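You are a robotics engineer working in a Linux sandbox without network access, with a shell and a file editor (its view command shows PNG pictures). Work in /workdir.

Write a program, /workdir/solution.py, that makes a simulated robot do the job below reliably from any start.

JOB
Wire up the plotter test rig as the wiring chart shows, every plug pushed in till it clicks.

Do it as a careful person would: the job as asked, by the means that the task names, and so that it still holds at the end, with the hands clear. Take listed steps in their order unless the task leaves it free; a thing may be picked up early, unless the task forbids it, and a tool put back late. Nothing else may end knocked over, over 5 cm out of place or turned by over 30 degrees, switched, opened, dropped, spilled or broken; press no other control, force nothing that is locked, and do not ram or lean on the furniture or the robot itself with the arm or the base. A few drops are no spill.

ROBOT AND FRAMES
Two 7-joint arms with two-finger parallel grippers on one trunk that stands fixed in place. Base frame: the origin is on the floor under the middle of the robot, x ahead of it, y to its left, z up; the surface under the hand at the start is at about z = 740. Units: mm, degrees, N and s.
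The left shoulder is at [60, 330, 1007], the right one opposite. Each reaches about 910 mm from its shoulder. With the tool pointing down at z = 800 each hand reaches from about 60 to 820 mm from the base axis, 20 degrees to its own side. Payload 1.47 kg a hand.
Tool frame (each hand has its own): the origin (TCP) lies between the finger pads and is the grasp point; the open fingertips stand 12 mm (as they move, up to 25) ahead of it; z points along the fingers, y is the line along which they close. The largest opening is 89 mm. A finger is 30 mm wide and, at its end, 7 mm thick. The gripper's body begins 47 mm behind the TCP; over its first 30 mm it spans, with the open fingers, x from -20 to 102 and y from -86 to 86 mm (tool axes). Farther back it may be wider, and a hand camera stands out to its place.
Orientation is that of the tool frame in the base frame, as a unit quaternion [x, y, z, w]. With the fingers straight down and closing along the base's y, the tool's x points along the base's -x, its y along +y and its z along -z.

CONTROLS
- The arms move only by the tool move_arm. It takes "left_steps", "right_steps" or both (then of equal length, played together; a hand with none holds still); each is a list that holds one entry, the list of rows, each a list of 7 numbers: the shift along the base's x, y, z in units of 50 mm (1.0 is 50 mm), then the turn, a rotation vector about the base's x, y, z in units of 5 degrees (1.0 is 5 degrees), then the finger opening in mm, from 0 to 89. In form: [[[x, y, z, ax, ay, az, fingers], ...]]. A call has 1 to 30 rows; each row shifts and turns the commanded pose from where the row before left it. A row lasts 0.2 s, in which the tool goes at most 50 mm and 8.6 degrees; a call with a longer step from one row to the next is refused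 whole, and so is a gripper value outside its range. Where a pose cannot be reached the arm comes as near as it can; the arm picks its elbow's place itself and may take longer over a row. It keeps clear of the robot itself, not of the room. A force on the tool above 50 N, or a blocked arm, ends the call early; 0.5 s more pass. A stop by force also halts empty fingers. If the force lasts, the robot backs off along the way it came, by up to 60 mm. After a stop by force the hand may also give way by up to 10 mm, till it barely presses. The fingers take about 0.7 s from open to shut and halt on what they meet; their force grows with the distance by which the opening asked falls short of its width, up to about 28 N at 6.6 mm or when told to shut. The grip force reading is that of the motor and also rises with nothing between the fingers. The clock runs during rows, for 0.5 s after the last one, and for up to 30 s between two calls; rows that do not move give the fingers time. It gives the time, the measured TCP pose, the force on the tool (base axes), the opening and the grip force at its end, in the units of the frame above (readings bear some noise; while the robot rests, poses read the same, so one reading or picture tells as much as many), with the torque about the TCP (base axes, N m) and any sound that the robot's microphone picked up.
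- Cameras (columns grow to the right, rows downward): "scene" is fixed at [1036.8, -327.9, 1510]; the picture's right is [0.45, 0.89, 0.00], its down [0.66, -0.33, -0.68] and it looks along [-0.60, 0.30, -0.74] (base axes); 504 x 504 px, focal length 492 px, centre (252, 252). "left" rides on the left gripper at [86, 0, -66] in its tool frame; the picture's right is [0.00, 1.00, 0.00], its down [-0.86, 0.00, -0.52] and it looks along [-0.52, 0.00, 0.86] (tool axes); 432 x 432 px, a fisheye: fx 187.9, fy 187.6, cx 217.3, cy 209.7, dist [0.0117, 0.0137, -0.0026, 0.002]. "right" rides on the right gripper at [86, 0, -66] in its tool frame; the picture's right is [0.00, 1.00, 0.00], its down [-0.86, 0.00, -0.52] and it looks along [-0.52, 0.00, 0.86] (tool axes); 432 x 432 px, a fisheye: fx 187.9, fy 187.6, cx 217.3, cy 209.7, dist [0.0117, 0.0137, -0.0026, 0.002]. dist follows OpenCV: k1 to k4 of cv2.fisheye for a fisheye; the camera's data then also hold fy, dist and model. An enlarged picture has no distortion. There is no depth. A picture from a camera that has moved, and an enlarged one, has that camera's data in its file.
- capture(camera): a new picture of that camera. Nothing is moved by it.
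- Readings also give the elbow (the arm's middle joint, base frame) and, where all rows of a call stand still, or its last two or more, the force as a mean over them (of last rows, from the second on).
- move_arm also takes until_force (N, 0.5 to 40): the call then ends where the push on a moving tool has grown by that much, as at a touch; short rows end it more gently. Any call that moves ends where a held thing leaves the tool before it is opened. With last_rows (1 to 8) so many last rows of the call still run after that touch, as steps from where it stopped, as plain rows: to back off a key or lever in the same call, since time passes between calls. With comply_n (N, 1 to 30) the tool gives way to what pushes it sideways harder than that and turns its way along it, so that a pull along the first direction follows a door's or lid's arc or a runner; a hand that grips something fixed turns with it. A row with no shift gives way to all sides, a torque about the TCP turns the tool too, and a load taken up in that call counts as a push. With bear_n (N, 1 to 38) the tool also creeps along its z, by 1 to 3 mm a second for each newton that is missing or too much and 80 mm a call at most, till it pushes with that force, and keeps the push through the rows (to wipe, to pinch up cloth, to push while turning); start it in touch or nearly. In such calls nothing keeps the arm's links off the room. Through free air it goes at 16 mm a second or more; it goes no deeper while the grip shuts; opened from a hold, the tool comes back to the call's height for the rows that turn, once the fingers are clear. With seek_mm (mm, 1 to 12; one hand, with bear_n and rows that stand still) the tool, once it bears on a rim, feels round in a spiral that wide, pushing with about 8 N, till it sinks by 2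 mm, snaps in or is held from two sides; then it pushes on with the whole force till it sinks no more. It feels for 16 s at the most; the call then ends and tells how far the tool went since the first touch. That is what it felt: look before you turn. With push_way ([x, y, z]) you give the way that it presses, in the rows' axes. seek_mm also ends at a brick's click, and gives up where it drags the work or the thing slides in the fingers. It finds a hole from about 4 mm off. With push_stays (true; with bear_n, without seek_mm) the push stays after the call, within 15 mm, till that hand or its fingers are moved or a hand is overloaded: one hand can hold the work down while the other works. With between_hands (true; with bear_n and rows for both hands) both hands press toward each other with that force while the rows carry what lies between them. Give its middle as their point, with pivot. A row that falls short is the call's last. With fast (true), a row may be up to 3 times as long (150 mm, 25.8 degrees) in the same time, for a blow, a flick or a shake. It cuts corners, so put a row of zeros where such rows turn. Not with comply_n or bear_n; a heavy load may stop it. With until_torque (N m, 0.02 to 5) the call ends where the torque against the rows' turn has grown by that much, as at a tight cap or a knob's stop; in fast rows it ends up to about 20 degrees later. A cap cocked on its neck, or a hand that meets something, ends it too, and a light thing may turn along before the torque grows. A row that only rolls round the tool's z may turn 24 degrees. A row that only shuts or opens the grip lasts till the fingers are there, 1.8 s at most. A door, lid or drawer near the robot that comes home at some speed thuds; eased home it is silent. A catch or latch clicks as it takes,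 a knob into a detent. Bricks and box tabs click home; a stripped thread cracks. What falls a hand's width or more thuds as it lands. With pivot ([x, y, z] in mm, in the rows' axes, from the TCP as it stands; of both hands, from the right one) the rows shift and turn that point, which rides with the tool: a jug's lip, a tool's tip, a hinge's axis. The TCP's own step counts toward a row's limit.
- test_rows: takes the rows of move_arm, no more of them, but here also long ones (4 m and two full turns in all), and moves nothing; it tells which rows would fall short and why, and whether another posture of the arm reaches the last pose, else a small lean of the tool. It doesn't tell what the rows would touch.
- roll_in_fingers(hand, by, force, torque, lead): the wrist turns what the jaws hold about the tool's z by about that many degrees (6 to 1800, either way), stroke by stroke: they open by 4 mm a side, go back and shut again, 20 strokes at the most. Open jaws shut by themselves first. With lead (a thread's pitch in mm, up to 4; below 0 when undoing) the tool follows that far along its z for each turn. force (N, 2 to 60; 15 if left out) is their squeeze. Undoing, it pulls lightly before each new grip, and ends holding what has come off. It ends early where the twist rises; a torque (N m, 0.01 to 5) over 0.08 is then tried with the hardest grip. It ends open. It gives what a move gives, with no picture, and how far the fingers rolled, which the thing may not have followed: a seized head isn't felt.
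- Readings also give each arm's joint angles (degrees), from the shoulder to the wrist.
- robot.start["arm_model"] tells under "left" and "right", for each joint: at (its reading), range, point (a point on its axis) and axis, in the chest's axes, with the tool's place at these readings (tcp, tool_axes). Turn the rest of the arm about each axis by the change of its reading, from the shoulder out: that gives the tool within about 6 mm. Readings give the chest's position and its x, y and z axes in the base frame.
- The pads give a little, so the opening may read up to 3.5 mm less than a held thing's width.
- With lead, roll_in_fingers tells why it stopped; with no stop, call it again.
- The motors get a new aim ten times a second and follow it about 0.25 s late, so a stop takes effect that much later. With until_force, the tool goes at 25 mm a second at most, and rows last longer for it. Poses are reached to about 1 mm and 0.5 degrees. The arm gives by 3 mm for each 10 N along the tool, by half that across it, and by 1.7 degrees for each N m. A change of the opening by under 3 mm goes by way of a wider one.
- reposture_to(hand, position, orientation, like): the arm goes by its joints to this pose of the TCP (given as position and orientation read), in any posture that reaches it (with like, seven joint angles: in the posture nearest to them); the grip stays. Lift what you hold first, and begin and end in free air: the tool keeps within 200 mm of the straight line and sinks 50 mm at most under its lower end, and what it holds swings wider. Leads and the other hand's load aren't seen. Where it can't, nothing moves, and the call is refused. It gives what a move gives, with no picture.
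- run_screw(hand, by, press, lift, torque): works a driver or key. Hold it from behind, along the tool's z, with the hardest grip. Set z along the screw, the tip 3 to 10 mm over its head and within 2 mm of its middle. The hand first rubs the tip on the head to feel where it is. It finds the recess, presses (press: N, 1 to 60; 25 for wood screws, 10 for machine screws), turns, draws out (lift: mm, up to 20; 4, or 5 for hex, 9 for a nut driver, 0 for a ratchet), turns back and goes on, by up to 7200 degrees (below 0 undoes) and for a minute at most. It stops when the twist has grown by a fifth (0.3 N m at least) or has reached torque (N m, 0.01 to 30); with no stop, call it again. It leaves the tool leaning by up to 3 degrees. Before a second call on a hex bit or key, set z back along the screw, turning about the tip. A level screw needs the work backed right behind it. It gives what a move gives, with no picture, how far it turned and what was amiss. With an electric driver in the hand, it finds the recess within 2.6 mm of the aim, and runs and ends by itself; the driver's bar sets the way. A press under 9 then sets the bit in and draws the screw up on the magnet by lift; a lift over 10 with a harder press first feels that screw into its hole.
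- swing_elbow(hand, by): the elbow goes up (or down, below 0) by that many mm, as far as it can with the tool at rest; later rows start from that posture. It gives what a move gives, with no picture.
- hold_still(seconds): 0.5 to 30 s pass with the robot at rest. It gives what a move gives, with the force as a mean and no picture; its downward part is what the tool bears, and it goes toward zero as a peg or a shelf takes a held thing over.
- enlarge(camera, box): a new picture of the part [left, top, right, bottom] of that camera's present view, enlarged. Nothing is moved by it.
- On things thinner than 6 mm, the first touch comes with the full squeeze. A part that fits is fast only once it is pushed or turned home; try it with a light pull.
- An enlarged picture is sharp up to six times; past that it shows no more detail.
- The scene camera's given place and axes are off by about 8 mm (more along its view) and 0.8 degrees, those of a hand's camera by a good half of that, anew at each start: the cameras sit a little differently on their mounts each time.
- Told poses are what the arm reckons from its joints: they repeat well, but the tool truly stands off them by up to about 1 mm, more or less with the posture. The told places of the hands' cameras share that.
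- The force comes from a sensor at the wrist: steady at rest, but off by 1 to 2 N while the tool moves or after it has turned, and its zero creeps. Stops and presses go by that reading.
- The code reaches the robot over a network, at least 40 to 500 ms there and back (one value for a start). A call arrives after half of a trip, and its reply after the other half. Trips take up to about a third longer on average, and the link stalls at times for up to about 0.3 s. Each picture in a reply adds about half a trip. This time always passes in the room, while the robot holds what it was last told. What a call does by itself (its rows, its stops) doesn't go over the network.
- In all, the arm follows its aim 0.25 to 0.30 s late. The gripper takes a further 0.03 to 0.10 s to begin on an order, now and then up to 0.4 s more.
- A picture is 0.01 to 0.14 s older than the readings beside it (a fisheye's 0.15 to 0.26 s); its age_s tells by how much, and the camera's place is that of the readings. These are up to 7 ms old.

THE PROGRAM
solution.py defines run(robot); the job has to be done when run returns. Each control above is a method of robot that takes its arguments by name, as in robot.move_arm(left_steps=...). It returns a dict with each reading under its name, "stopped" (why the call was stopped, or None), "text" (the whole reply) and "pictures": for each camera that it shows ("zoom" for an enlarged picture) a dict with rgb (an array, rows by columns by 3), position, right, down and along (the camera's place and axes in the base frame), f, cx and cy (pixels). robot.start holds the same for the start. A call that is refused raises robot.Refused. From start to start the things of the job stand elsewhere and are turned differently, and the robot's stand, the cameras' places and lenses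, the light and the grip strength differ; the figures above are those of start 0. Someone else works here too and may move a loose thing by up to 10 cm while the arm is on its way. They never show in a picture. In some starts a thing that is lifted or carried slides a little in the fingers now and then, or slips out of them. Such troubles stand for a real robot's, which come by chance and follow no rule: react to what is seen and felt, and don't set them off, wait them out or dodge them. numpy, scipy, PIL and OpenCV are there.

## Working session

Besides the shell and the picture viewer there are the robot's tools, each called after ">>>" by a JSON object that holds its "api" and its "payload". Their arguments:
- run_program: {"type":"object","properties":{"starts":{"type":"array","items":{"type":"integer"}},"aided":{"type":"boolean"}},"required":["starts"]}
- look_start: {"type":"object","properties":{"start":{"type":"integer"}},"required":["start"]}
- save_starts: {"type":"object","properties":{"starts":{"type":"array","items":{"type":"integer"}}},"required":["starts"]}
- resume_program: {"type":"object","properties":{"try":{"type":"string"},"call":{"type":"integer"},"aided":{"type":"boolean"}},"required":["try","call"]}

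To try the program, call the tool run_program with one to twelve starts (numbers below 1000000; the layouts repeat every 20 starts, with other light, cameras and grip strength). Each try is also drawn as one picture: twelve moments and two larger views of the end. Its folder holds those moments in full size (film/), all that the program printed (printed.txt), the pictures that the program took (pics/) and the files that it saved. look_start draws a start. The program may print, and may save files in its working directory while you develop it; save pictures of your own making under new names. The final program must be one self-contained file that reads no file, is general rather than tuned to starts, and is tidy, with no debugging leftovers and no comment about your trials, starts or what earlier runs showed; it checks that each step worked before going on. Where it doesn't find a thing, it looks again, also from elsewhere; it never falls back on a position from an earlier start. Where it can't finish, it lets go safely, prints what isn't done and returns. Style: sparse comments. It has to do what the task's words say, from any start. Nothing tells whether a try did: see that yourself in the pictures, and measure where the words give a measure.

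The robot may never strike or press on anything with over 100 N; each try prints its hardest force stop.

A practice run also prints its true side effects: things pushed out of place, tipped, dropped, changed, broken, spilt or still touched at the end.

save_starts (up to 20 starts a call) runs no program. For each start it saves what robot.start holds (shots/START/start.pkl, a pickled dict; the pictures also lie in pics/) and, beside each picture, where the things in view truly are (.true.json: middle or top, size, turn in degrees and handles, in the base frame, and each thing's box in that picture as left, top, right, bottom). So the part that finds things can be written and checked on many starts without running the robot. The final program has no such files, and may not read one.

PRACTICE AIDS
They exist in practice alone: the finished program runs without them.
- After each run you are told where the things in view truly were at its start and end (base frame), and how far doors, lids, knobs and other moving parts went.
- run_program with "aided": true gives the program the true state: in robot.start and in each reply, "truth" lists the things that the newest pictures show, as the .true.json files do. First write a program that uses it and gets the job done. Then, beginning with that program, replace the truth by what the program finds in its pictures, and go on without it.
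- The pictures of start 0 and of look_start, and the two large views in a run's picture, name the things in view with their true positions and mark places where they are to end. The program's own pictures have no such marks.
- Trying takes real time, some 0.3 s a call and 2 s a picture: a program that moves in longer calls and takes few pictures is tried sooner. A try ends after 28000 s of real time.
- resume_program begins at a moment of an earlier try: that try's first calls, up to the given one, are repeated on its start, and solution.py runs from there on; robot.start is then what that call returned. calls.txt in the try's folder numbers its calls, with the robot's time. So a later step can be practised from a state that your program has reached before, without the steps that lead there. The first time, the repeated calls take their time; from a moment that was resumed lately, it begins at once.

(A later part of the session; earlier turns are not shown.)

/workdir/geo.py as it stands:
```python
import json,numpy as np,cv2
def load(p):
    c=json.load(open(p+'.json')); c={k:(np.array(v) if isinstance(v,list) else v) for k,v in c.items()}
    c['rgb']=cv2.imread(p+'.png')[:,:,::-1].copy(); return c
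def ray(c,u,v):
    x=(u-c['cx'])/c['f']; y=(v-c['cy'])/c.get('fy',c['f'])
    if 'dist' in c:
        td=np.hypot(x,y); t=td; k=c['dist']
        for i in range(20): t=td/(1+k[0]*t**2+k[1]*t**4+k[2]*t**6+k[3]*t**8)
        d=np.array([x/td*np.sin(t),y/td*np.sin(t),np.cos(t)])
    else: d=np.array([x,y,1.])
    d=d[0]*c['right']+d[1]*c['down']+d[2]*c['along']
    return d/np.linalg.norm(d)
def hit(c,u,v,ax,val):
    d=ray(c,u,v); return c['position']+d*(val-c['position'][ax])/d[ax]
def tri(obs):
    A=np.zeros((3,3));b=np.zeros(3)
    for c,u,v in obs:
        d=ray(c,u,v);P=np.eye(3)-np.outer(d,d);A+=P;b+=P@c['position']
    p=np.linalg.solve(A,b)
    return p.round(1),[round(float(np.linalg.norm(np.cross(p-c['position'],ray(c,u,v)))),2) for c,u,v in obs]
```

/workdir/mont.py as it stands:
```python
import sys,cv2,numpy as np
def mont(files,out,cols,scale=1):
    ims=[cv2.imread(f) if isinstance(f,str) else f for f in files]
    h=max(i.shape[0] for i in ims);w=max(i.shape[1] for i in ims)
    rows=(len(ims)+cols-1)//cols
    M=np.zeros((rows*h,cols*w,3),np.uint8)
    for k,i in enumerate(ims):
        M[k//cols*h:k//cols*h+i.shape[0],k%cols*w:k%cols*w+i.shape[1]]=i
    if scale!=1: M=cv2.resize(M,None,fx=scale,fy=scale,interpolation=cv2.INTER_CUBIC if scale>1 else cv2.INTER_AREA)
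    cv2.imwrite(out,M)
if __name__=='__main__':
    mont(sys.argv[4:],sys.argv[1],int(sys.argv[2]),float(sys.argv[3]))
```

View /workdir/v/a.png

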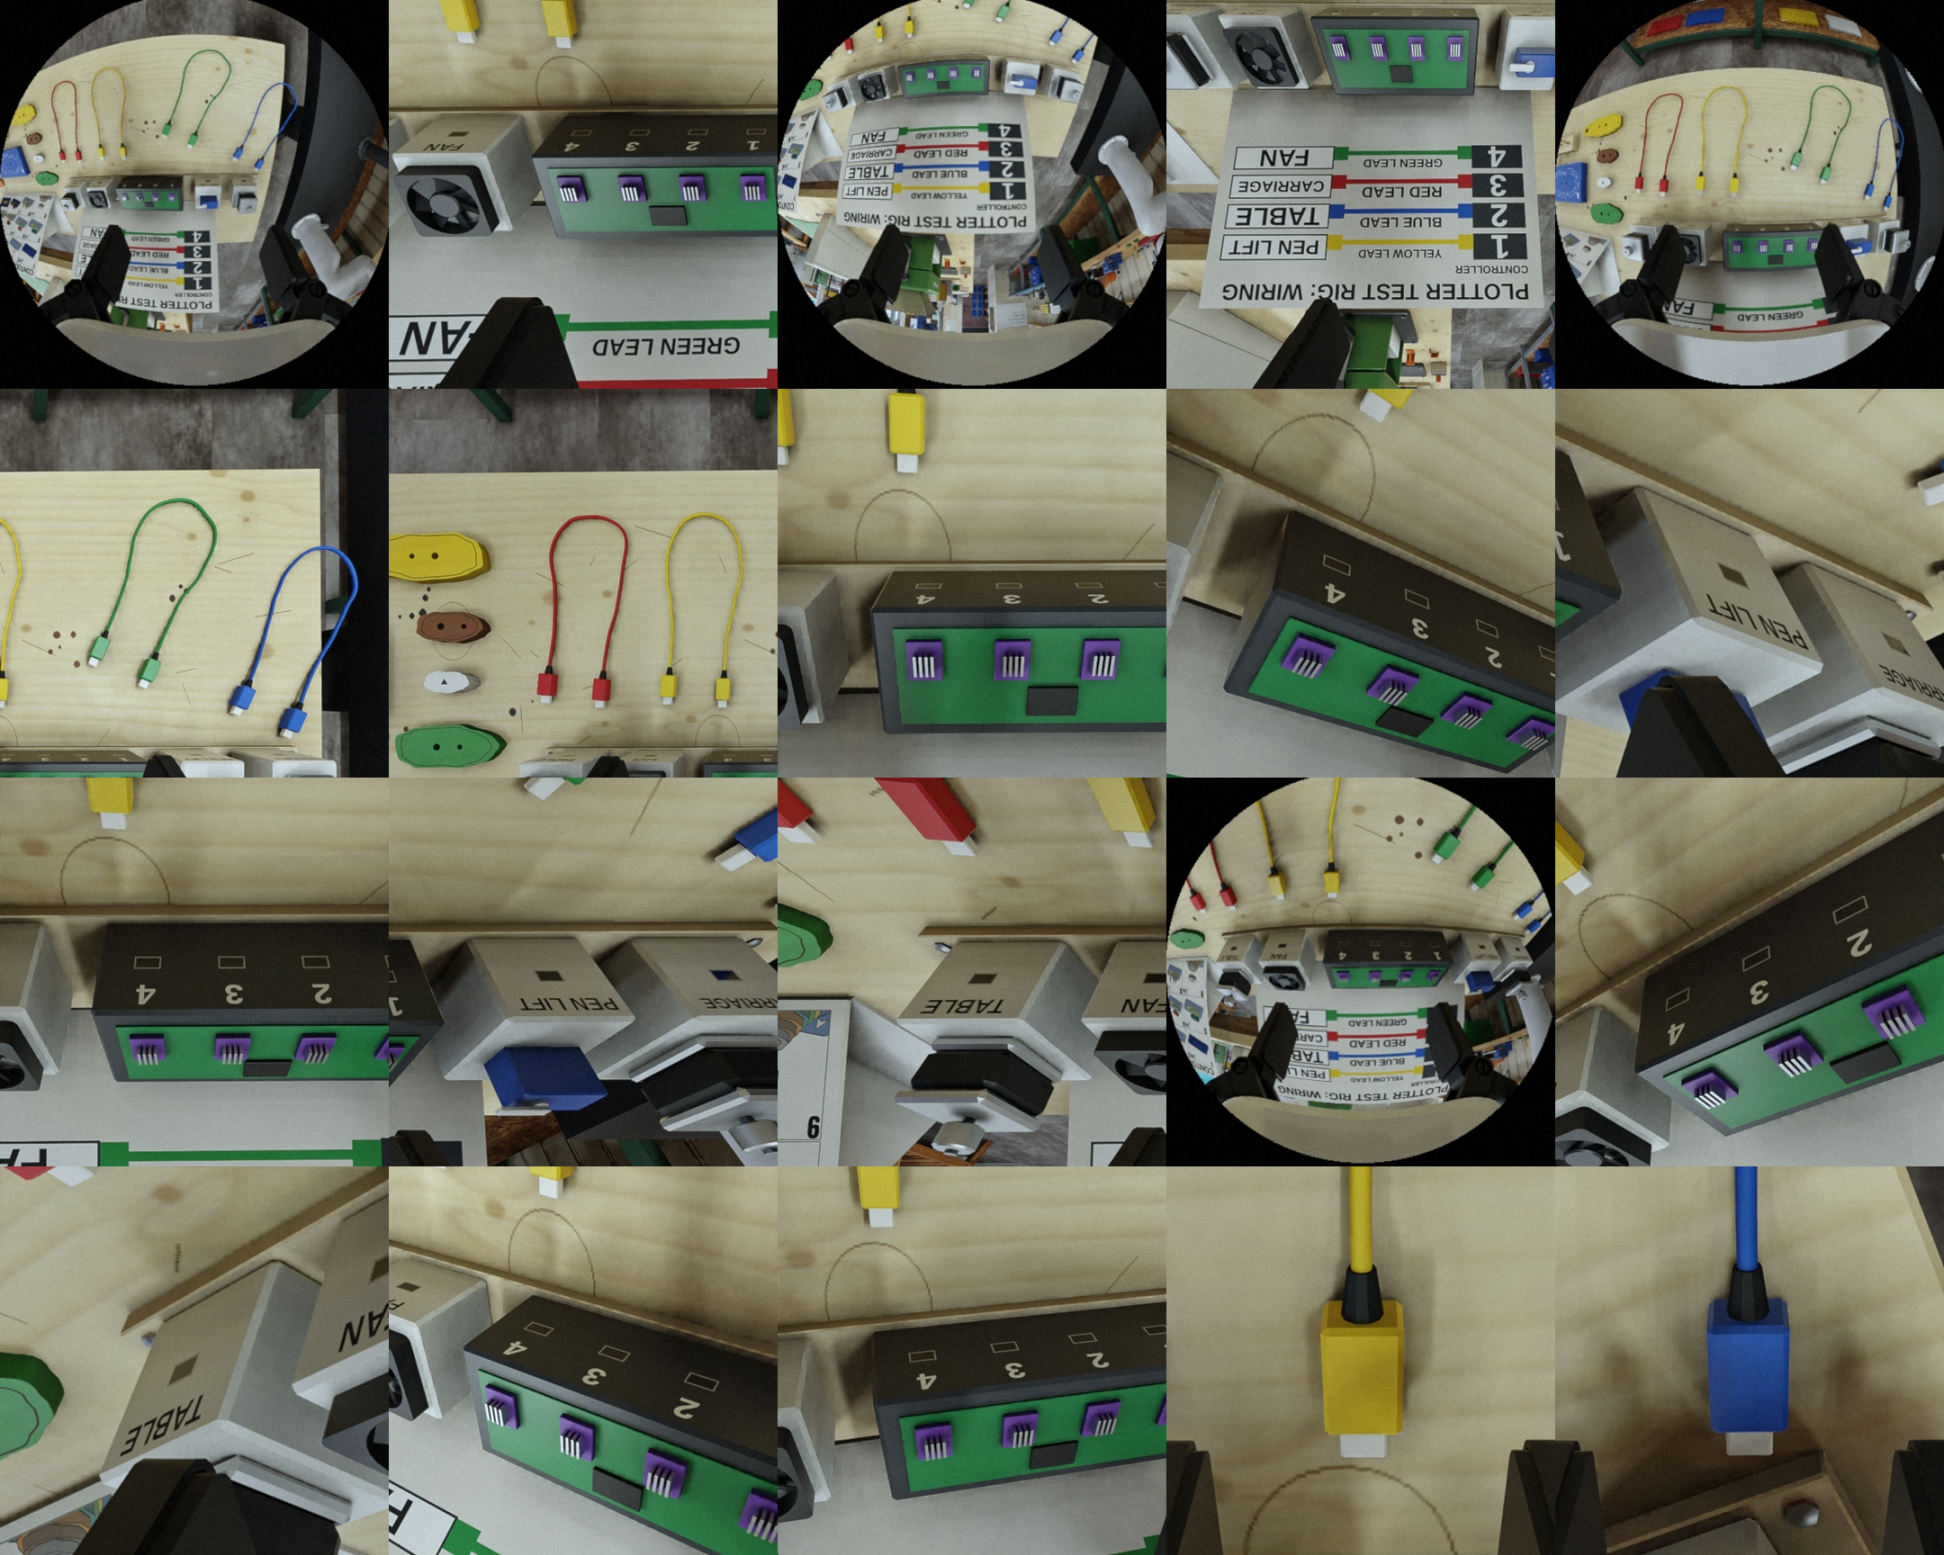

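```bash
cd /workdir; cat > col.py <<'E'
import json,cv2,numpy as np,glob
from geo import *
np.set_printoptions(precision=2,suppress=True,linewidth=200)
for s in range(20):
    out=[]
    for cam in ('left',):
        c=load(f'shots/{s}/pics/000_{cam}'); im=c['rgb'].astype(float)
        T=json.load(open(f'shots/{s}/pics/000_{cam}.true.json'))['things']
        seen=set()
        for t in T:
            if 'plug' in t['name'] and t['name'] not in seen:
                seen.add(t['name'])
                l,tp,r,b=t['box']; p=im[tp:b+1,l:r+1].reshape(-1,3)
                k=t['name'][0]
                sc={'r':p[:,0]-p[:,1],'g':p[:,1]-p[:,0],'b':p[:,2]-p[:,0],'y':p[:,1]-p[:,2]}[k]
                out.append((k,p[np.argsort(-sc)[:15]].mean(0).astype(int).tolist()))
                if k=='g': out.append(('w',np.median(im[tp-10:b+10,l-25:r].reshape(-1,3),0).astype(int).tolist()))
    print(s,sorted(out))
E
python3 col.py; python3 mont.py v/a.png 6 0.7 runs/009_start*/pics/01[56]_zoom.png runs/009_start*/pics/010_zoom.png runs/009_start*/pics/027_zoom.png
```

```text
0 [('b', [35, 71, 132]), ('g', [47, 115, 53]), ('r', [136, 36, 29]), ('w', [157, 138, 100]), ('y', [186, 157, 36])]
1 [('b', [148, 180, 237]), ('g', [115, 210, 125]), ('r', [216, 68, 62]), ('w', [250, 230, 181]), ('y', [255, 232, 62])]
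2 [('b', [78, 108, 171]), ('g', [44, 116, 56]), ('r', [164, 55, 55]), ('w', [166, 150, 116]), ('y', [191, 163, 42])]
3 [('b', [84, 123, 188]), ('g', [72, 158, 87]), ('r', [180, 59, 55]), ('w', [195, 184, 150]), ('y', [220, 198, 51])]
4 [('b', [75, 125, 209]), ('g', [69, 175, 99]), ('r', [191, 76, 77]), ('w', [205, 193, 157]), ('y', [243, 221, 61])]
5 [('b', [89, 129, 200]), ('g', [53, 143, 75]), ('r', [145, 59, 53]), ('w', [177, 176, 146]), ('y', [187, 176, 49])]
6 [('b', [53, 91, 162]), ('g', [54, 140, 68]), ('r', [162, 59, 54]), ('w', [182, 162, 125]), ('y', [207, 178, 42])]
7 [('b', [84, 128, 202]), ('g', [64, 152, 77]), ('r', [150, 65, 56]), ('w', [198, 189, 149]), ('y', [219, 203, 62])]
8 [('b', [35, 76, 152]), ('g', [48, 123, 58]), ('r', [168, 59, 54]), ('w', [177, 161, 122]), ('y', [226, 201, 64])]
9 [('b', [74, 119, 193]), ('g', [56, 148, 71]), ('r', [171, 49, 42]), ('w', [199, 179, 138]), ('y', [233, 204, 46])]
10 [('b', [99, 131, 198]), ('g', [75, 168, 88]), ('r', [184, 57, 53]), ('w', [211, 190, 146]), ('y', [234, 201, 49])]
11 [('b', [77, 118, 193]), ('g', [58, 155, 78]), ('r', [180, 53, 51]), ('w', [210, 195, 157]), ('y', [226, 200, 50])]
12 [('b', [62, 101, 176]), ('g', [50, 143, 72]), ('r', [147, 52, 52]), ('w', [179, 167, 135]), ('y', [201, 180, 54])]
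13 [('b', [65, 112, 184]), ('g', [56, 146, 68]), ('r', [165, 69, 56]), ('w', [195, 185, 145]), ('y', [210, 190, 54])]
14 [('b', [122, 146, 188]), ('g', [90, 174, 88]), ('r', [205, 68, 56]), ('w', [219, 197, 146]), ('y', [241, 210, 52])]
15 [('b', [67, 118, 196]), ('g', [71, 167, 101]), ('r', [160, 66, 62]), ('w', [196, 192, 163]), ('y', [213, 197, 66])]
16 [('b', [91, 120, 176]), ('g', [60, 143, 68]), ('r', [154, 46, 35]), ('w', [180, 163, 122]), ('y', [199, 174, 40])]
17 [('b', [71, 102, 158]), ('g', [57, 136, 62]), ('r', [185, 78, 74]), ('w', [178, 156, 111]), ('y', [225, 189, 33])]
18 [('b', [62, 109, 184]), ('g', [58, 143, 75]), ('r', [163, 70, 60]), ('w', [197, 187, 153]), ('y', [216, 197, 64])]
19 [('b', [81, 116, 180]), ('g', [47, 132, 62]), ('r', [137, 43, 35]), ('w', [183, 172, 135]), ('y', [196, 174, 47])]
```

View /workdir/v/a.png

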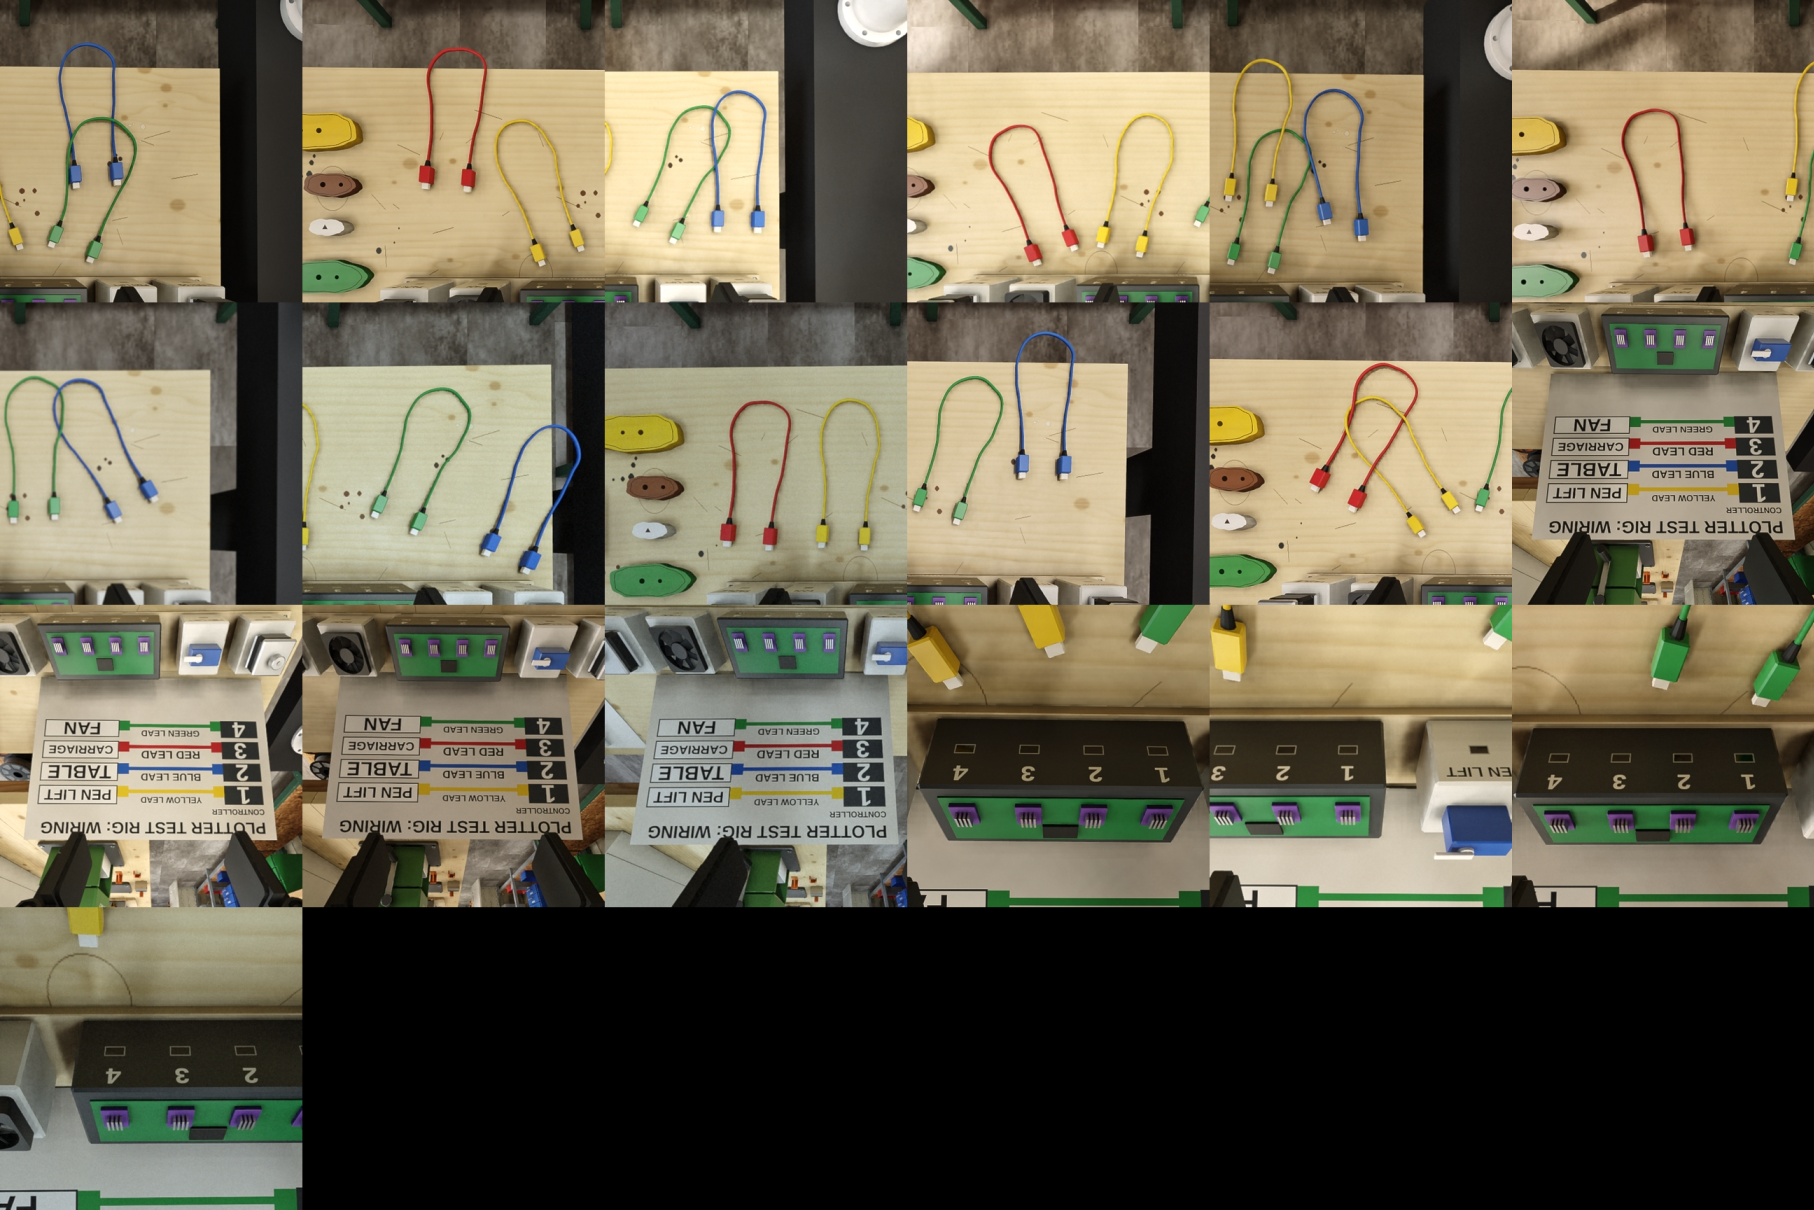

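```bash
mkdir -p /workdir/src; cd /workdir; cat > src/a_base.py <<'E'
"""Wire the plotter test rig as its chart shows.

Lengths are in mm and angles in degrees. A plug's own frame has its origin in the middle of
the coloured body, y toward the nose and z across the thin side. The rig's frame has its
origin on the table under the middle of the controller's front, with y into the sockets.
"""
import itertools
from collections import namedtuple

import cv2
import numpy as np
from scipy.optimize import least_squares, linear_sum_assignment
from scipy.spatial.transform import Rotation

TABLE_Z = 740.0
COLOURS = ("red", "yellow", "green", "blue")
UP = np.array([0.0, 0.0, 1.0])


class Trouble(Exception):
    """A step did not work; the job may go on by looking again."""


def unit(v):
    v = np.asarray(v, float)
    return v / np.maximum(np.linalg.norm(v, axis=-1, keepdims=True), 1e-9)


def length(v):
    return np.linalg.norm(v, axis=-1)


def turn(vector):
    return Rotation.from_rotvec(vector, degrees=True).as_matrix()


def turn_vector(matrix):
    return Rotation.from_matrix(matrix).as_rotvec(degrees=True)


def wrap(angle):
    return (angle + 180.0) % 360.0 - 180.0


def heading(v):
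    """The yaw that turns the base's y onto v."""
    return np.degrees(np.arctan2(-v[0], v[1]))


def lattice(*ranges):
    return np.array(list(itertools.product(*ranges)), float)


class Pose(namedtuple("Pose", "at axes")):
    def world(self, local):
        return np.asarray(local, float) @ self.axes.T + self.at

    def local(self, world):
        return (np.asarray(world, float) - self.at) @ self.axes

    def then(self, other):
        return Pose(self.world(other.at), self.axes @ other.axes)

    def inverse(self):
        return Pose(-self.at @ self.axes, self.axes.T)

    def moved(self, shift):
        return Pose(self.at + shift, self.axes)


class View:
    """A picture with its camera; fix is the error of the camera's mount (shift, turn)."""

    def __init__(self, picture, fix):
        self.rgb = np.asarray(picture["rgb"], np.float32)
        self.focal = np.array([picture["f"], picture.get("fy") or picture["f"]])
        self.centre = np.array([picture["cx"], picture["cy"]])
        self.dist = picture.get("dist")
        axes = np.array([picture["right"], picture["down"], picture["along"]], float).T
        self.told = Pose(np.asarray(picture["position"], float), axes)
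        self.correct(fix)

    def correct(self, fix):
        self.pose = self.told.then(Pose(fix[:3], turn(fix[3:])))

    def pixels(self, local):
        if self.dist is None:
            flat = local[..., :2] / np.maximum(local[..., 2:], 1e-3)
        else:
            angle = np.arctan2(length(local[..., :2]), local[..., 2])
            angle = angle * np.polyval([*self.dist[::-1], 1.0], angle ** 2)
            flat = unit(local[..., :2]) * angle[..., None]
        return flat * self.focal + self.centre - 0.5

    def project(self, points):
        return self.pixels(self.pose.local(points))

    def sees(self, points, margin=0):
        uv = self.project(points)
        return ((uv >= margin) & (uv <= np.array(self.rgb.shape[1::-1]) - 1 - margin)).all(-1)

    def sample(self, points):
        return look_up(self.rgb, self.project(points))


def look_up(image, uv):
    uv = np.clip(uv, -9, 9999).astype(np.float32)
    return cv2.remap(image, uv[..., 0], uv[..., 1], cv2.INTER_LINEAR)


class Sheet:
    """A grid of points on the x-y plane of a pose, for looking at that plane squarely."""

    def __init__(self, pose, x_range, y_range, step):
        self.pose, self.step = pose, step
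        self.corner = np.array([x_range[0], y_range[1]], float)
        columns, rows = np.meshgrid(np.arange(round((x_range[1] - x_range[0]) / step) + 1),
                                    np.arange(round((y_range[1] - y_range[0]) / step) + 1))
        self.points = self.point(np.dstack([columns, rows]))

    def point(self, uv):
        xy = self.corner + np.asarray(uv, float) * [self.step, -self.step]
        return self.pose.world(np.concatenate([xy, np.zeros_like(xy[..., :1])], -1))

    def pixel(self, points):
        return (self.pose.local(points)[..., :2] - self.corner) / [self.step, -self.step]


def level(z):
    return Pose(np.array([0.0, 0.0, z]), np.eye(3))


def tint(rgb, colour):
    """How much each pixel has of a colour; it counts as that colour from 1 on."""
    r, g, b = np.moveaxis(rgb, -1, 0)
    top = rgb.max(-1) + 25.0
    if colour == "red":
        return (r - np.maximum(g, b) - 1.5 * np.maximum(g - b, 0)) / top / 0.17
    if colour == "green":
        return (g - np.maximum(r, b)) / top / 0.09
    if colour == "blue":
        return (b - np.maximum(r, g) - np.maximum(r - g, 0)) / top / 0.11
    if colour == "purple":
        return (np.minimum(r, b) - g) / top / 0.06
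    return ((np.minimum(r, g) - b) / top - 0.25) / 0.17


def blobs(mask):
    count, labels, stats, _ = cv2.connectedComponentsWithStats(mask.astype(np.uint8))
    return [(labels == i, stats[i]) for i in range(1, count) if stats[i, 4] >= 6]


def disc(radius):
    return cv2.getStructuringElement(cv2.MORPH_ELLIPSE, (2 * radius + 1, 2 * radius + 1))
E
cat > src/b_rig.py <<'E'


# ---------------------------------------------------------------- the rig and its chart

BOARD_Z, BOARD_BEHIND = 76.0, 30.0
SOCKET_Z, SOCKET_PITCH = 39.0, 40.0
CONTROLLER_X = SOCKET_PITCH * np.array([-1.5, -0.5, 0.5, 1.5])
CHART_FOOT, CHART_LEAN = 90.0, 25.0
UPRIGHT = turn([90, 0, 0])


def find_board(view):
    """The rig's rough pose, from the green circuit board with the purple drivers."""
    sheet = Sheet(level(TABLE_Z + BOARD_Z), (150, 1000), (-300, 500), 1.5)
    rgb = view.sample(sheet.points)
    purple = tint(rgb, "purple") > 1
    solid = ((tint(rgb, "green") > 1.5) | purple).astype(np.uint8)
    solid = cv2.morphologyEx(solid, cv2.MORPH_CLOSE, disc(4))
    best, most = None, 30
    for mask, stats in blobs(cv2.morphologyEx(solid, cv2.MORPH_OPEN, disc(3))):
        if stats[4] < 1200:
            continue
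        corners = sheet.point(cv2.boxPoints(cv2.minAreaRect(cv2.findNonZero(mask.astype(np.uint8)))))
        short, long = sorted([corners[1] - corners[0], corners[2] - corners[1]], key=length)
        if 120 < length(long) < 180 and 30 < length(short) < 70 and (purple & mask).sum() > most:
            most = (purple & mask).sum()
            back = np.cross(UP, long)
            axes = turn([0, 0, heading(back * np.sign(back[1]))])
            best = Pose(corners.mean(0) - axes @ [0, BOARD_BEHIND, BOARD_Z], axes)
    return best


def front_of(rig, x=0.0):
    return rig.then(Pose(np.array([x, 0.0, SOCKET_Z]), UPRIGHT))


def socket_pattern(step, outlined):
    x, z = np.meshgrid(np.arange(-round(8.5 / step), round(8.5 / step) + 1) * step,
                       np.arange(-round(5.5 / step), round(5.5 / step) + 1) * step)
    outside = np.maximum(np.abs(x) - 5.9, np.abs(z) - 3.35)
    pattern = np.exp(-(outside / 0.6) ** 2) if outlined else np.tanh((outside + 0.35) / 0.5)
    return pattern.astype(np.float32)


def socket_matches(view, sheet, outlined):
    """For each point of the sheet, how well an empty socket fits there."""
    grey = np.log(view.sample(sheet.points).mean(-1) + 25)
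    pattern = socket_pattern(sheet.step, outlined)
    rows, columns = (n // 2 for n in pattern.shape)
    fit = np.pad(cv2.matchTemplate(grey, pattern, cv2.TM_CCOEFF_NORMED), ((rows,) * 2, (columns,) * 2))
    seen = cv2.erode(view.sees(sheet.points).astype(np.uint8), np.ones(pattern.shape, np.uint8))
    return fit * seen


def peak(fit):
    row, column = np.unravel_index(fit[1:-1, 1:-1].argmax(), fit[1:-1, 1:-1].shape) + np.array([1, 1])
    three = np.array([fit[row, column - 1:column + 2], fit[row - 1:row + 2, column]])
    bend = np.minimum(three[:, 0] - 2 * three[:, 1] + three[:, 2], -1e-6)
    offset = np.clip(0.5 * (three[:, 0] - three[:, 2]) / bend, -1, 1)
    return np.array([column, row]) + offset, fit[row, column]


def find_socket(view, front, outlined, within):
    """Where the view shows the socket that is expected at the origin of front, or None."""
    sheet = Sheet(front, (-within - 9, within + 9), (-within - 6, within + 6), 0.25)
    uv, fit = peak(socket_matches(view, sheet, outlined))
    return sheet.point(uv) if fit > (0.45 if outlined else 0.7) else None


def find_controller_sockets(view, rig):
    """Pixels of the controller's sockets, by their place in the row."""
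    sheet = Sheet(front_of(rig), (-90, 90), (-22, 22), 0.25)
    fit = cv2.dilate(socket_matches(view, sheet, True), disc(8))
    total = sum(np.roll(fit, -round(x / sheet.step), 1) for x in CONTROLLER_X)
    total[:, np.abs(np.arange(total.shape[1]) * sheet.step - 90) > 18] = 0
    shift = sheet.point(peak(cv2.blur(total, (9, 9)))[0]) - sheet.pose.at
    found = {i: find_socket(view, front_of(rig, x).moved(shift), True, 4)
             for i, x in enumerate(CONTROLLER_X)}
    return {i: view.project(point) for i, point in found.items() if point is not None}


def find_device_sockets(view, rig):
    """The rig's x of each socket that the view shows beside the controller."""
    sheet = Sheet(front_of(rig), (-320, 320), (-10, 10), 0.5)
    fit = socket_matches(view, sheet, False)
    xs = rig.local(sheet.points[0])[:, 0]
    grey = view.sample(sheet.points).mean(-1)
    fit[cv2.blur(grey, (15, 7)) > 0.85 * cv2.blur(grey, (51, 31))] = 0
    fit[:, np.abs(xs) < 100] = 0
    found = []
    while fit.max() > 0.75:
        found.append(rig.local(sheet.point(peak(fit)[0]))[0])
        fit[:, np.abs(xs - found[-1]) < 45] = 0
    return found


def adjust(rig, xs, sightings):
    """Fit the rig's pose, the sockets' x and the camera's mount to (view, socket, pixel)."""
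    def unpack(q):
        return Pose(rig.at + q[6:9], turn([0, 0, q[9]]) @ rig.axes), xs + q[10:], q[:6]

    def misses(q):
        pose, places, fix = unpack(q)
        for view in {s[0] for s in sightings}:
            view.correct(fix)
        seen = [(view.project(front_of(pose, places[i]).at) - uv) * 600 / view.focal
                for view, i, uv in sightings]
        return np.concatenate([*seen, q[:3] / 5, q[3:6] / 0.5, (places[:4] - CONTROLLER_X) / 0.3,
                               q[14:] / 50])

    best = least_squares(misses, np.zeros(10 + len(xs)), loss="soft_l1", diff_step=None)
    return *unpack(best.x), float(np.median(np.abs(misses(best.x)[:2 * len(sightings)])))


def lettering(view, pose, half_width, half_height, light):
    """The word or digit written round the origin of pose, cut out and brought to one size."""
    sheet = Sheet(pose, (-half_width, half_width), (-half_height, half_height), half_height / 30)
    if not view.sees(sheet.points).all():
        return None
    grey = view.sample(sheet.points).mean(-1)
    ground = cv2.morphologyEx(grey, cv2.MORPH_OPEN if light else cv2.MORPH_CLOSE, disc(12))
    ink = np.abs(grey - ground) / (np.maximum(grey, ground) + 20)
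    ink /= np.percentile(ink, 98) + 1e-6
    rows, columns = ink.shape
    letters = [s for _, s in blobs(ink > 0.5) if s[0] > 0 and s[0] + s[2] < columns
               and s[1] > 0 and s[1] + s[3] < rows and s[3] > 0.25 * rows]
    if not letters:
        return None
    boxes = np.array(letters)
    (left, top), (right, bottom) = boxes[:, :2].min(0), (boxes[:, :2] + boxes[:, 2:4]).max(0)
    cut = cv2.resize(ink[top:bottom, left:right], (24 if light else 120, 24), interpolation=cv2.INTER_AREA)
    cut = cv2.GaussianBlur(cut, (0, 0), 1.5).ravel()
    return unit(cut - cut.mean())


def socket_label(view, rig, x, on_controller):
    pose = front_of(rig, x).then(Pose(np.array([0.0, 16.0, 0.0]), np.eye(3)))
    return lettering(view, pose, 10 if on_controller else 29, 9.5, on_controller)


def chart_plane(rig):
    return rig.then(Pose(np.array([0.0, CHART_FOOT, 0.0]), turn([90 - CHART_LEAN, 0, 0])))


def chart_rows(view, rig):
    """For each lead's colour, the poses of the number and the name that its line joins."""
    sheet = Sheet(chart_plane(rig), (-300, 300), (40, 300), 1.0)
    rgb = view.sample(sheet.points)
    rows = {}
    for colour in COLOURS:
        for mask, (_, _, width, height, _) in blobs(tint(rgb, colour) > 1.2):
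            if 140 < width < 230 and height < 35:
                v, u = np.nonzero(mask)
                line = np.polyfit(u, v, 1)
                left, right = sheet.point([[end, np.polyval(line, end)] for end in (u.min(), u.max())])
                along, normal = unit(right - left), sheet.pose.axes[:, 2]
                axes = np.array([along, np.cross(normal, along), normal]).T
                span = length(right - left)
                rows[colour] = (Pose(left - 0.165 * span * along, axes),
                                Pose(right + 0.34 * span * along, axes), span)
    return rows


def pair_off(wanted, offered):
    """For each wanted lettering, the index of the offered one that reads the same, or None."""
    if any(item is None for item in wanted + offered):
        return None
    alike = np.array(wanted) @ np.array(offered).T
    rows, columns = linear_sum_assignment(-alike)
    sure = (alike.argmax(1) == columns).all() and alike[rows, columns].min() > 0.5
    return list(columns) if sure else None
E
cat > dev.py <<'E'
import json,glob,cv2,numpy as np,os
exec(''.join(open(f).read() for f in sorted(glob.glob('/workdir/src/*.py'))))
np.set_printoptions(precision=2,suppress=True,linewidth=200)
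def pic(p):
    c=json.load(open(p+'.json')); c['rgb']=cv2.imread(p+'.png')[:,:,::-1].copy(); return c
def V(p,fix=np.zeros(6)): return View(pic(p),fix)
def pics(run): return [f[:-4] for f in sorted(glob.glob(f'/workdir/runs/{run}/pics/*.png'))]
def save(name,rgb): cv2.imwrite('/workdir/v/'+name,np.clip(rgb,0,255).astype(np.uint8)[...,::-1])
from mont import mont
def bgr(rgb): return np.ascontiguousarray(np.clip(rgb,0,255).astype(np.uint8)[...,::-1])
E
cat > t1.py <<'E'
from dev import *
for s in range(20):
    r=[find_board(V(f'shots/{s}/pics/000_{c}')) for c in ('left','right','scene')]
    print(s,[None if x is None else (x.at[:2].round(0).tolist(),round(float(heading(x.axes[:,1])),1)) for x in r])
for s in (0,1,5,9,17,18):
    P=pics(f'009_start{s}')[3:]
    rig=find_board(V(P[0])); vs=[V(P[i]) for i in (7,8,10,14,16,17)]
    S=[(v,i,uv) for v in vs for i,uv in find_controller_sockets(v,rig).items()]
    rig2,xs,fix,e=adjust(rig,CONTROLLER_X,S)
    print(s,len(S),rig.at,rig2.at,heading(rig2.axes[:,1]).round(2),xs,fix,round(e,2))
    print('   ',[np.array(find_device_sockets(V(P[i],fix),rig2)) for i in (9,11,12,15)])
E
python3 t1.py
```

```text
0 [([548.0, 120.0], -0.0), None, ([541.0, 118.0], -0.0)]
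1 [([546.0, 122.0], -0.0), None, ([560.0, 102.0], -0.0)]
2 [([542.0, 123.0], -0.0), ([544.0, 111.0], -0.0), ([557.0, 130.0], -0.0)]
3 [([534.0, 123.0], -0.0), ([540.0, 102.0], -0.0), ([544.0, 132.0], -0.0)]
4 [([547.0, 66.0], -0.0), None, ([544.0, 64.0], 0.9)]
5 [([592.0, 119.0], -0.0), None, ([588.0, 123.0], 1.0)]
6 [([589.0, 119.0], -0.0), None, ([595.0, 118.0], -0.0)]
7 [None, None, ([604.0, 120.0], -0.7)]
8 [([589.0, 115.0], -0.0), None, ([616.0, 113.0], -0.0)]
9 [([584.0, 219.0], -0.0), None, ([599.0, 228.0], -0.0)]
10 [([539.0, 115.0], -0.0), ([540.0, 102.0], -0.0), ([560.0, 110.0], -0.0)]
11 [([535.0, 70.0], -0.0), ([545.0, 76.0], -0.0), ([545.0, 61.0], -0.0)]
12 [([588.0, 117.0], -0.0), None, ([591.0, 108.0], -0.0)]
13 [([584.0, 116.0], -0.0), None, ([629.0, 126.0], -0.0)]
14 [([539.0, 115.0], -0.0), ([534.0, 106.0], -0.0), None]
15 [None, None, None]
16 [([586.0, 117.0], -0.0), ([585.0, 111.0], -0.0), ([605.0, 119.0], -0.0)]
17 [([544.0, 72.0], -0.0), ([534.0, 54.0], -0.0), ([558.0, 69.0], -0.0)]
18 [([585.0, 118.0], -0.0), None, ([592.0, 120.0], -0.0)]
19 [([541.0, 113.0], -0.0), ([531.0, 106.0], -0.0), ([518.0, 125.0], -0.0)]
0 23 [543. 122. 740.] [544.43 114.31 739.57] -0.36 [-60.05 -19.98  20.06  59.97] [-3.33 -1.97  2.29  0.48  0.21 -0.04] 0.25
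    [array([-145.62, -236.46]), array([-145.07, -235.43]), array([145.17, 235.22]), array([234.41, 144.41])]
1 17 [537.   118.25 740.  ] [544.77 114.15 739.71] 0.06 [-59.97 -19.97  19.94  60.  ] [-3.54 -3.37 -8.6   0.12 -0.2   0.06] 0.14
    [array([-233.67]), array([-234.26]), array([145.67, 236.62]), array([145.99, 237.24])]Traceback (most recent call last):
  File "/workdir/t1.py", line 8, in <module>
    S=[(v,i,uv) for v in vs for i,uv in find_controller_sockets(v,rig).items()]
                                        ~~~~~~~~~~~~~~~~~~~~~~~^^^^^^^
  File "<string>", line 226, in find_controller_sockets
  File "<string>", line 188, in front_of
AttributeError: 'NoneType' object has no attribute 'then'
```

```bash
cd /workdir && ls && ls runs && cat src/a_base.py
```

```text
col.py
dev.py
e1.py
e2.py
e3.py
e4.py
e5.py
e6.py
e7.py
geo.py
mont.py
pics
reach.py
runs
shots
solution.py
src
start0
t1.py
v
xlib.py
002_start0
003_start0
004_start0
005_start0
006_start0
007_start0
008_start0
009_start0
009_start1
009_start17
009_start18
009_start5
009_start9
"""Wire the plotter test rig as its chart shows.

Lengths are in mm and angles in degrees. A plug's own frame has its origin in the middle of
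the coloured body, y toward the nose and z across the thin side. The rig's frame has its
origin on the table under the middle of the controller's front, with y into the sockets.
"""
import itertools
from collections import namedtuple

import cv2
import numpy as np
from scipy.optimize import least_squares, linear_sum_assignment
from scipy.spatial.transform import Rotation

TABLE_Z = 740.0
COLOURS = ("red", "yellow", "green", "blue")
UP = np.array([0.0, 0.0, 1.0])


class Trouble(Exception):
    """A step did not work; the job may go on by looking again."""


def unit(v):
    v = np.asarray(v, float)
    return v / np.maximum(np.linalg.norm(v, axis=-1, keepdims=True), 1e-9)


def length(v):
    return np.linalg.norm(v, axis=-1)


def turn(vector):
    return Rotation.from_rotvec(vector, degrees=True).as_matrix()


def turn_vector(matrix):
    return Rotation.from_matrix(matrix).as_rotvec(degrees=True)


def wrap(angle):
    return (angle + 180.0) % 360.0 - 180.0


def heading(v):
    """The yaw that turns the base's y onto v."""
    return np.degrees(np.arctan2(-v[0], v[1]))


def lattice(*ranges):
    return np.array(list(itertools.product(*ranges)), float)


class Pose(namedtuple("Pose", "at axes")):
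    def world(self, local):
        return np.asarray(local, float) @ self.axes.T + self.at

    def local(self, world):
        return (np.asarray(world, float) - self.at) @ self.axes

    def then(self, other):
        return Pose(self.world(other.at), self.axes @ other.axes)

    def inverse(self):
        return Pose(-self.at @ self.axes, self.axes.T)

    def moved(self, shift):
        return Pose(self.at + shift, self.axes)


class View:
    """A picture with its camera; fix is the error of the camera's mount (shift, turn)."""

    def __init__(self, picture, fix):
        self.rgb = np.asarray(picture["rgb"], np.float32)
        self.focal = np.array([picture["f"], picture.get("fy") or picture["f"]])
        self.centre = np.array([picture["cx"], picture["cy"]])
        self.dist = picture.get("dist")
        axes = np.array([picture["right"], picture["down"], picture["along"]], float).T
        self.told = Pose(np.asarray(picture["position"], float), axes)
        self.correct(fix)

    def correct(self, fix):
        self.pose = self.told.then(Pose(fix[:3], turn(fix[3:])))

    def pixels(self, local):
        if self.dist is None:
            flat = local[..., :2] / np.maximum(local[..., 2:], 1e-3)
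        else:
            angle = np.arctan2(length(local[..., :2]), local[..., 2])
            angle = angle * np.polyval([*self.dist[::-1], 1.0], angle ** 2)
            flat = unit(local[..., :2]) * angle[..., None]
        return flat * self.focal + self.centre - 0.5

    def project(self, points):
        return self.pixels(self.pose.local(points))

    def sees(self, points, margin=0):
        uv = self.project(points)
        return ((uv >= margin) & (uv <= np.array(self.rgb.shape[1::-1]) - 1 - margin)).all(-1)

    def sample(self, points):
        return look_up(self.rgb, self.project(points))


def look_up(image, uv):
    uv = np.clip(uv, -9, 9999).astype(np.float32)
    return cv2.remap(image, uv[..., 0], uv[..., 1], cv2.INTER_LINEAR)


class Sheet:
    """A grid of points on the x-y plane of a pose, for looking at that plane squarely."""

    def __init__(self, pose, x_range, y_range, step):
        self.pose, self.step = pose, step
        self.corner = np.array([x_range[0], y_range[1]], float)
        columns, rows = np.meshgrid(np.arange(round((x_range[1] - x_range[0]) / step) + 1),
                                    np.arange(round((y_range[1] - y_range[0]) / step) + 1))
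        self.points = self.point(np.dstack([columns, rows]))

    def point(self, uv):
        xy = self.corner + np.asarray(uv, float) * [self.step, -self.step]
        return self.pose.world(np.concatenate([xy, np.zeros_like(xy[..., :1])], -1))

    def pixel(self, points):
        return (self.pose.local(points)[..., :2] - self.corner) / [self.step, -self.step]


def level(z):
    return Pose(np.array([0.0, 0.0, z]), np.eye(3))


def tint(rgb, colour):
    """How much each pixel has of a colour; it counts as that colour from 1 on."""
    r, g, b = np.moveaxis(rgb, -1, 0)
    top = rgb.max(-1) + 25.0
    if colour == "red":
        return (r - np.maximum(g, b) - 1.5 * np.maximum(g - b, 0)) / top / 0.17
    if colour == "green":
        return (g - np.maximum(r, b)) / top / 0.09
    if colour == "blue":
        return (b - np.maximum(r, g) - np.maximum(r - g, 0)) / top / 0.11
    if colour == "purple":
        return (np.minimum(r, b) - g) / top / 0.06
    return ((np.minimum(r, g) - b) / top - 0.25) / 0.17


def blobs(mask):
    count, labels, stats, _ = cv2.connectedComponentsWithStats(mask.astype(np.uint8))
    return [(labels == i, stats[i]) for i in range(1, count) if stats[i, 4] >= 6]


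def disc(radius):
    return cv2.getStructuringElement(cv2.MORPH_ELLIPSE, (2 * radius + 1, 2 * radius + 1))
```

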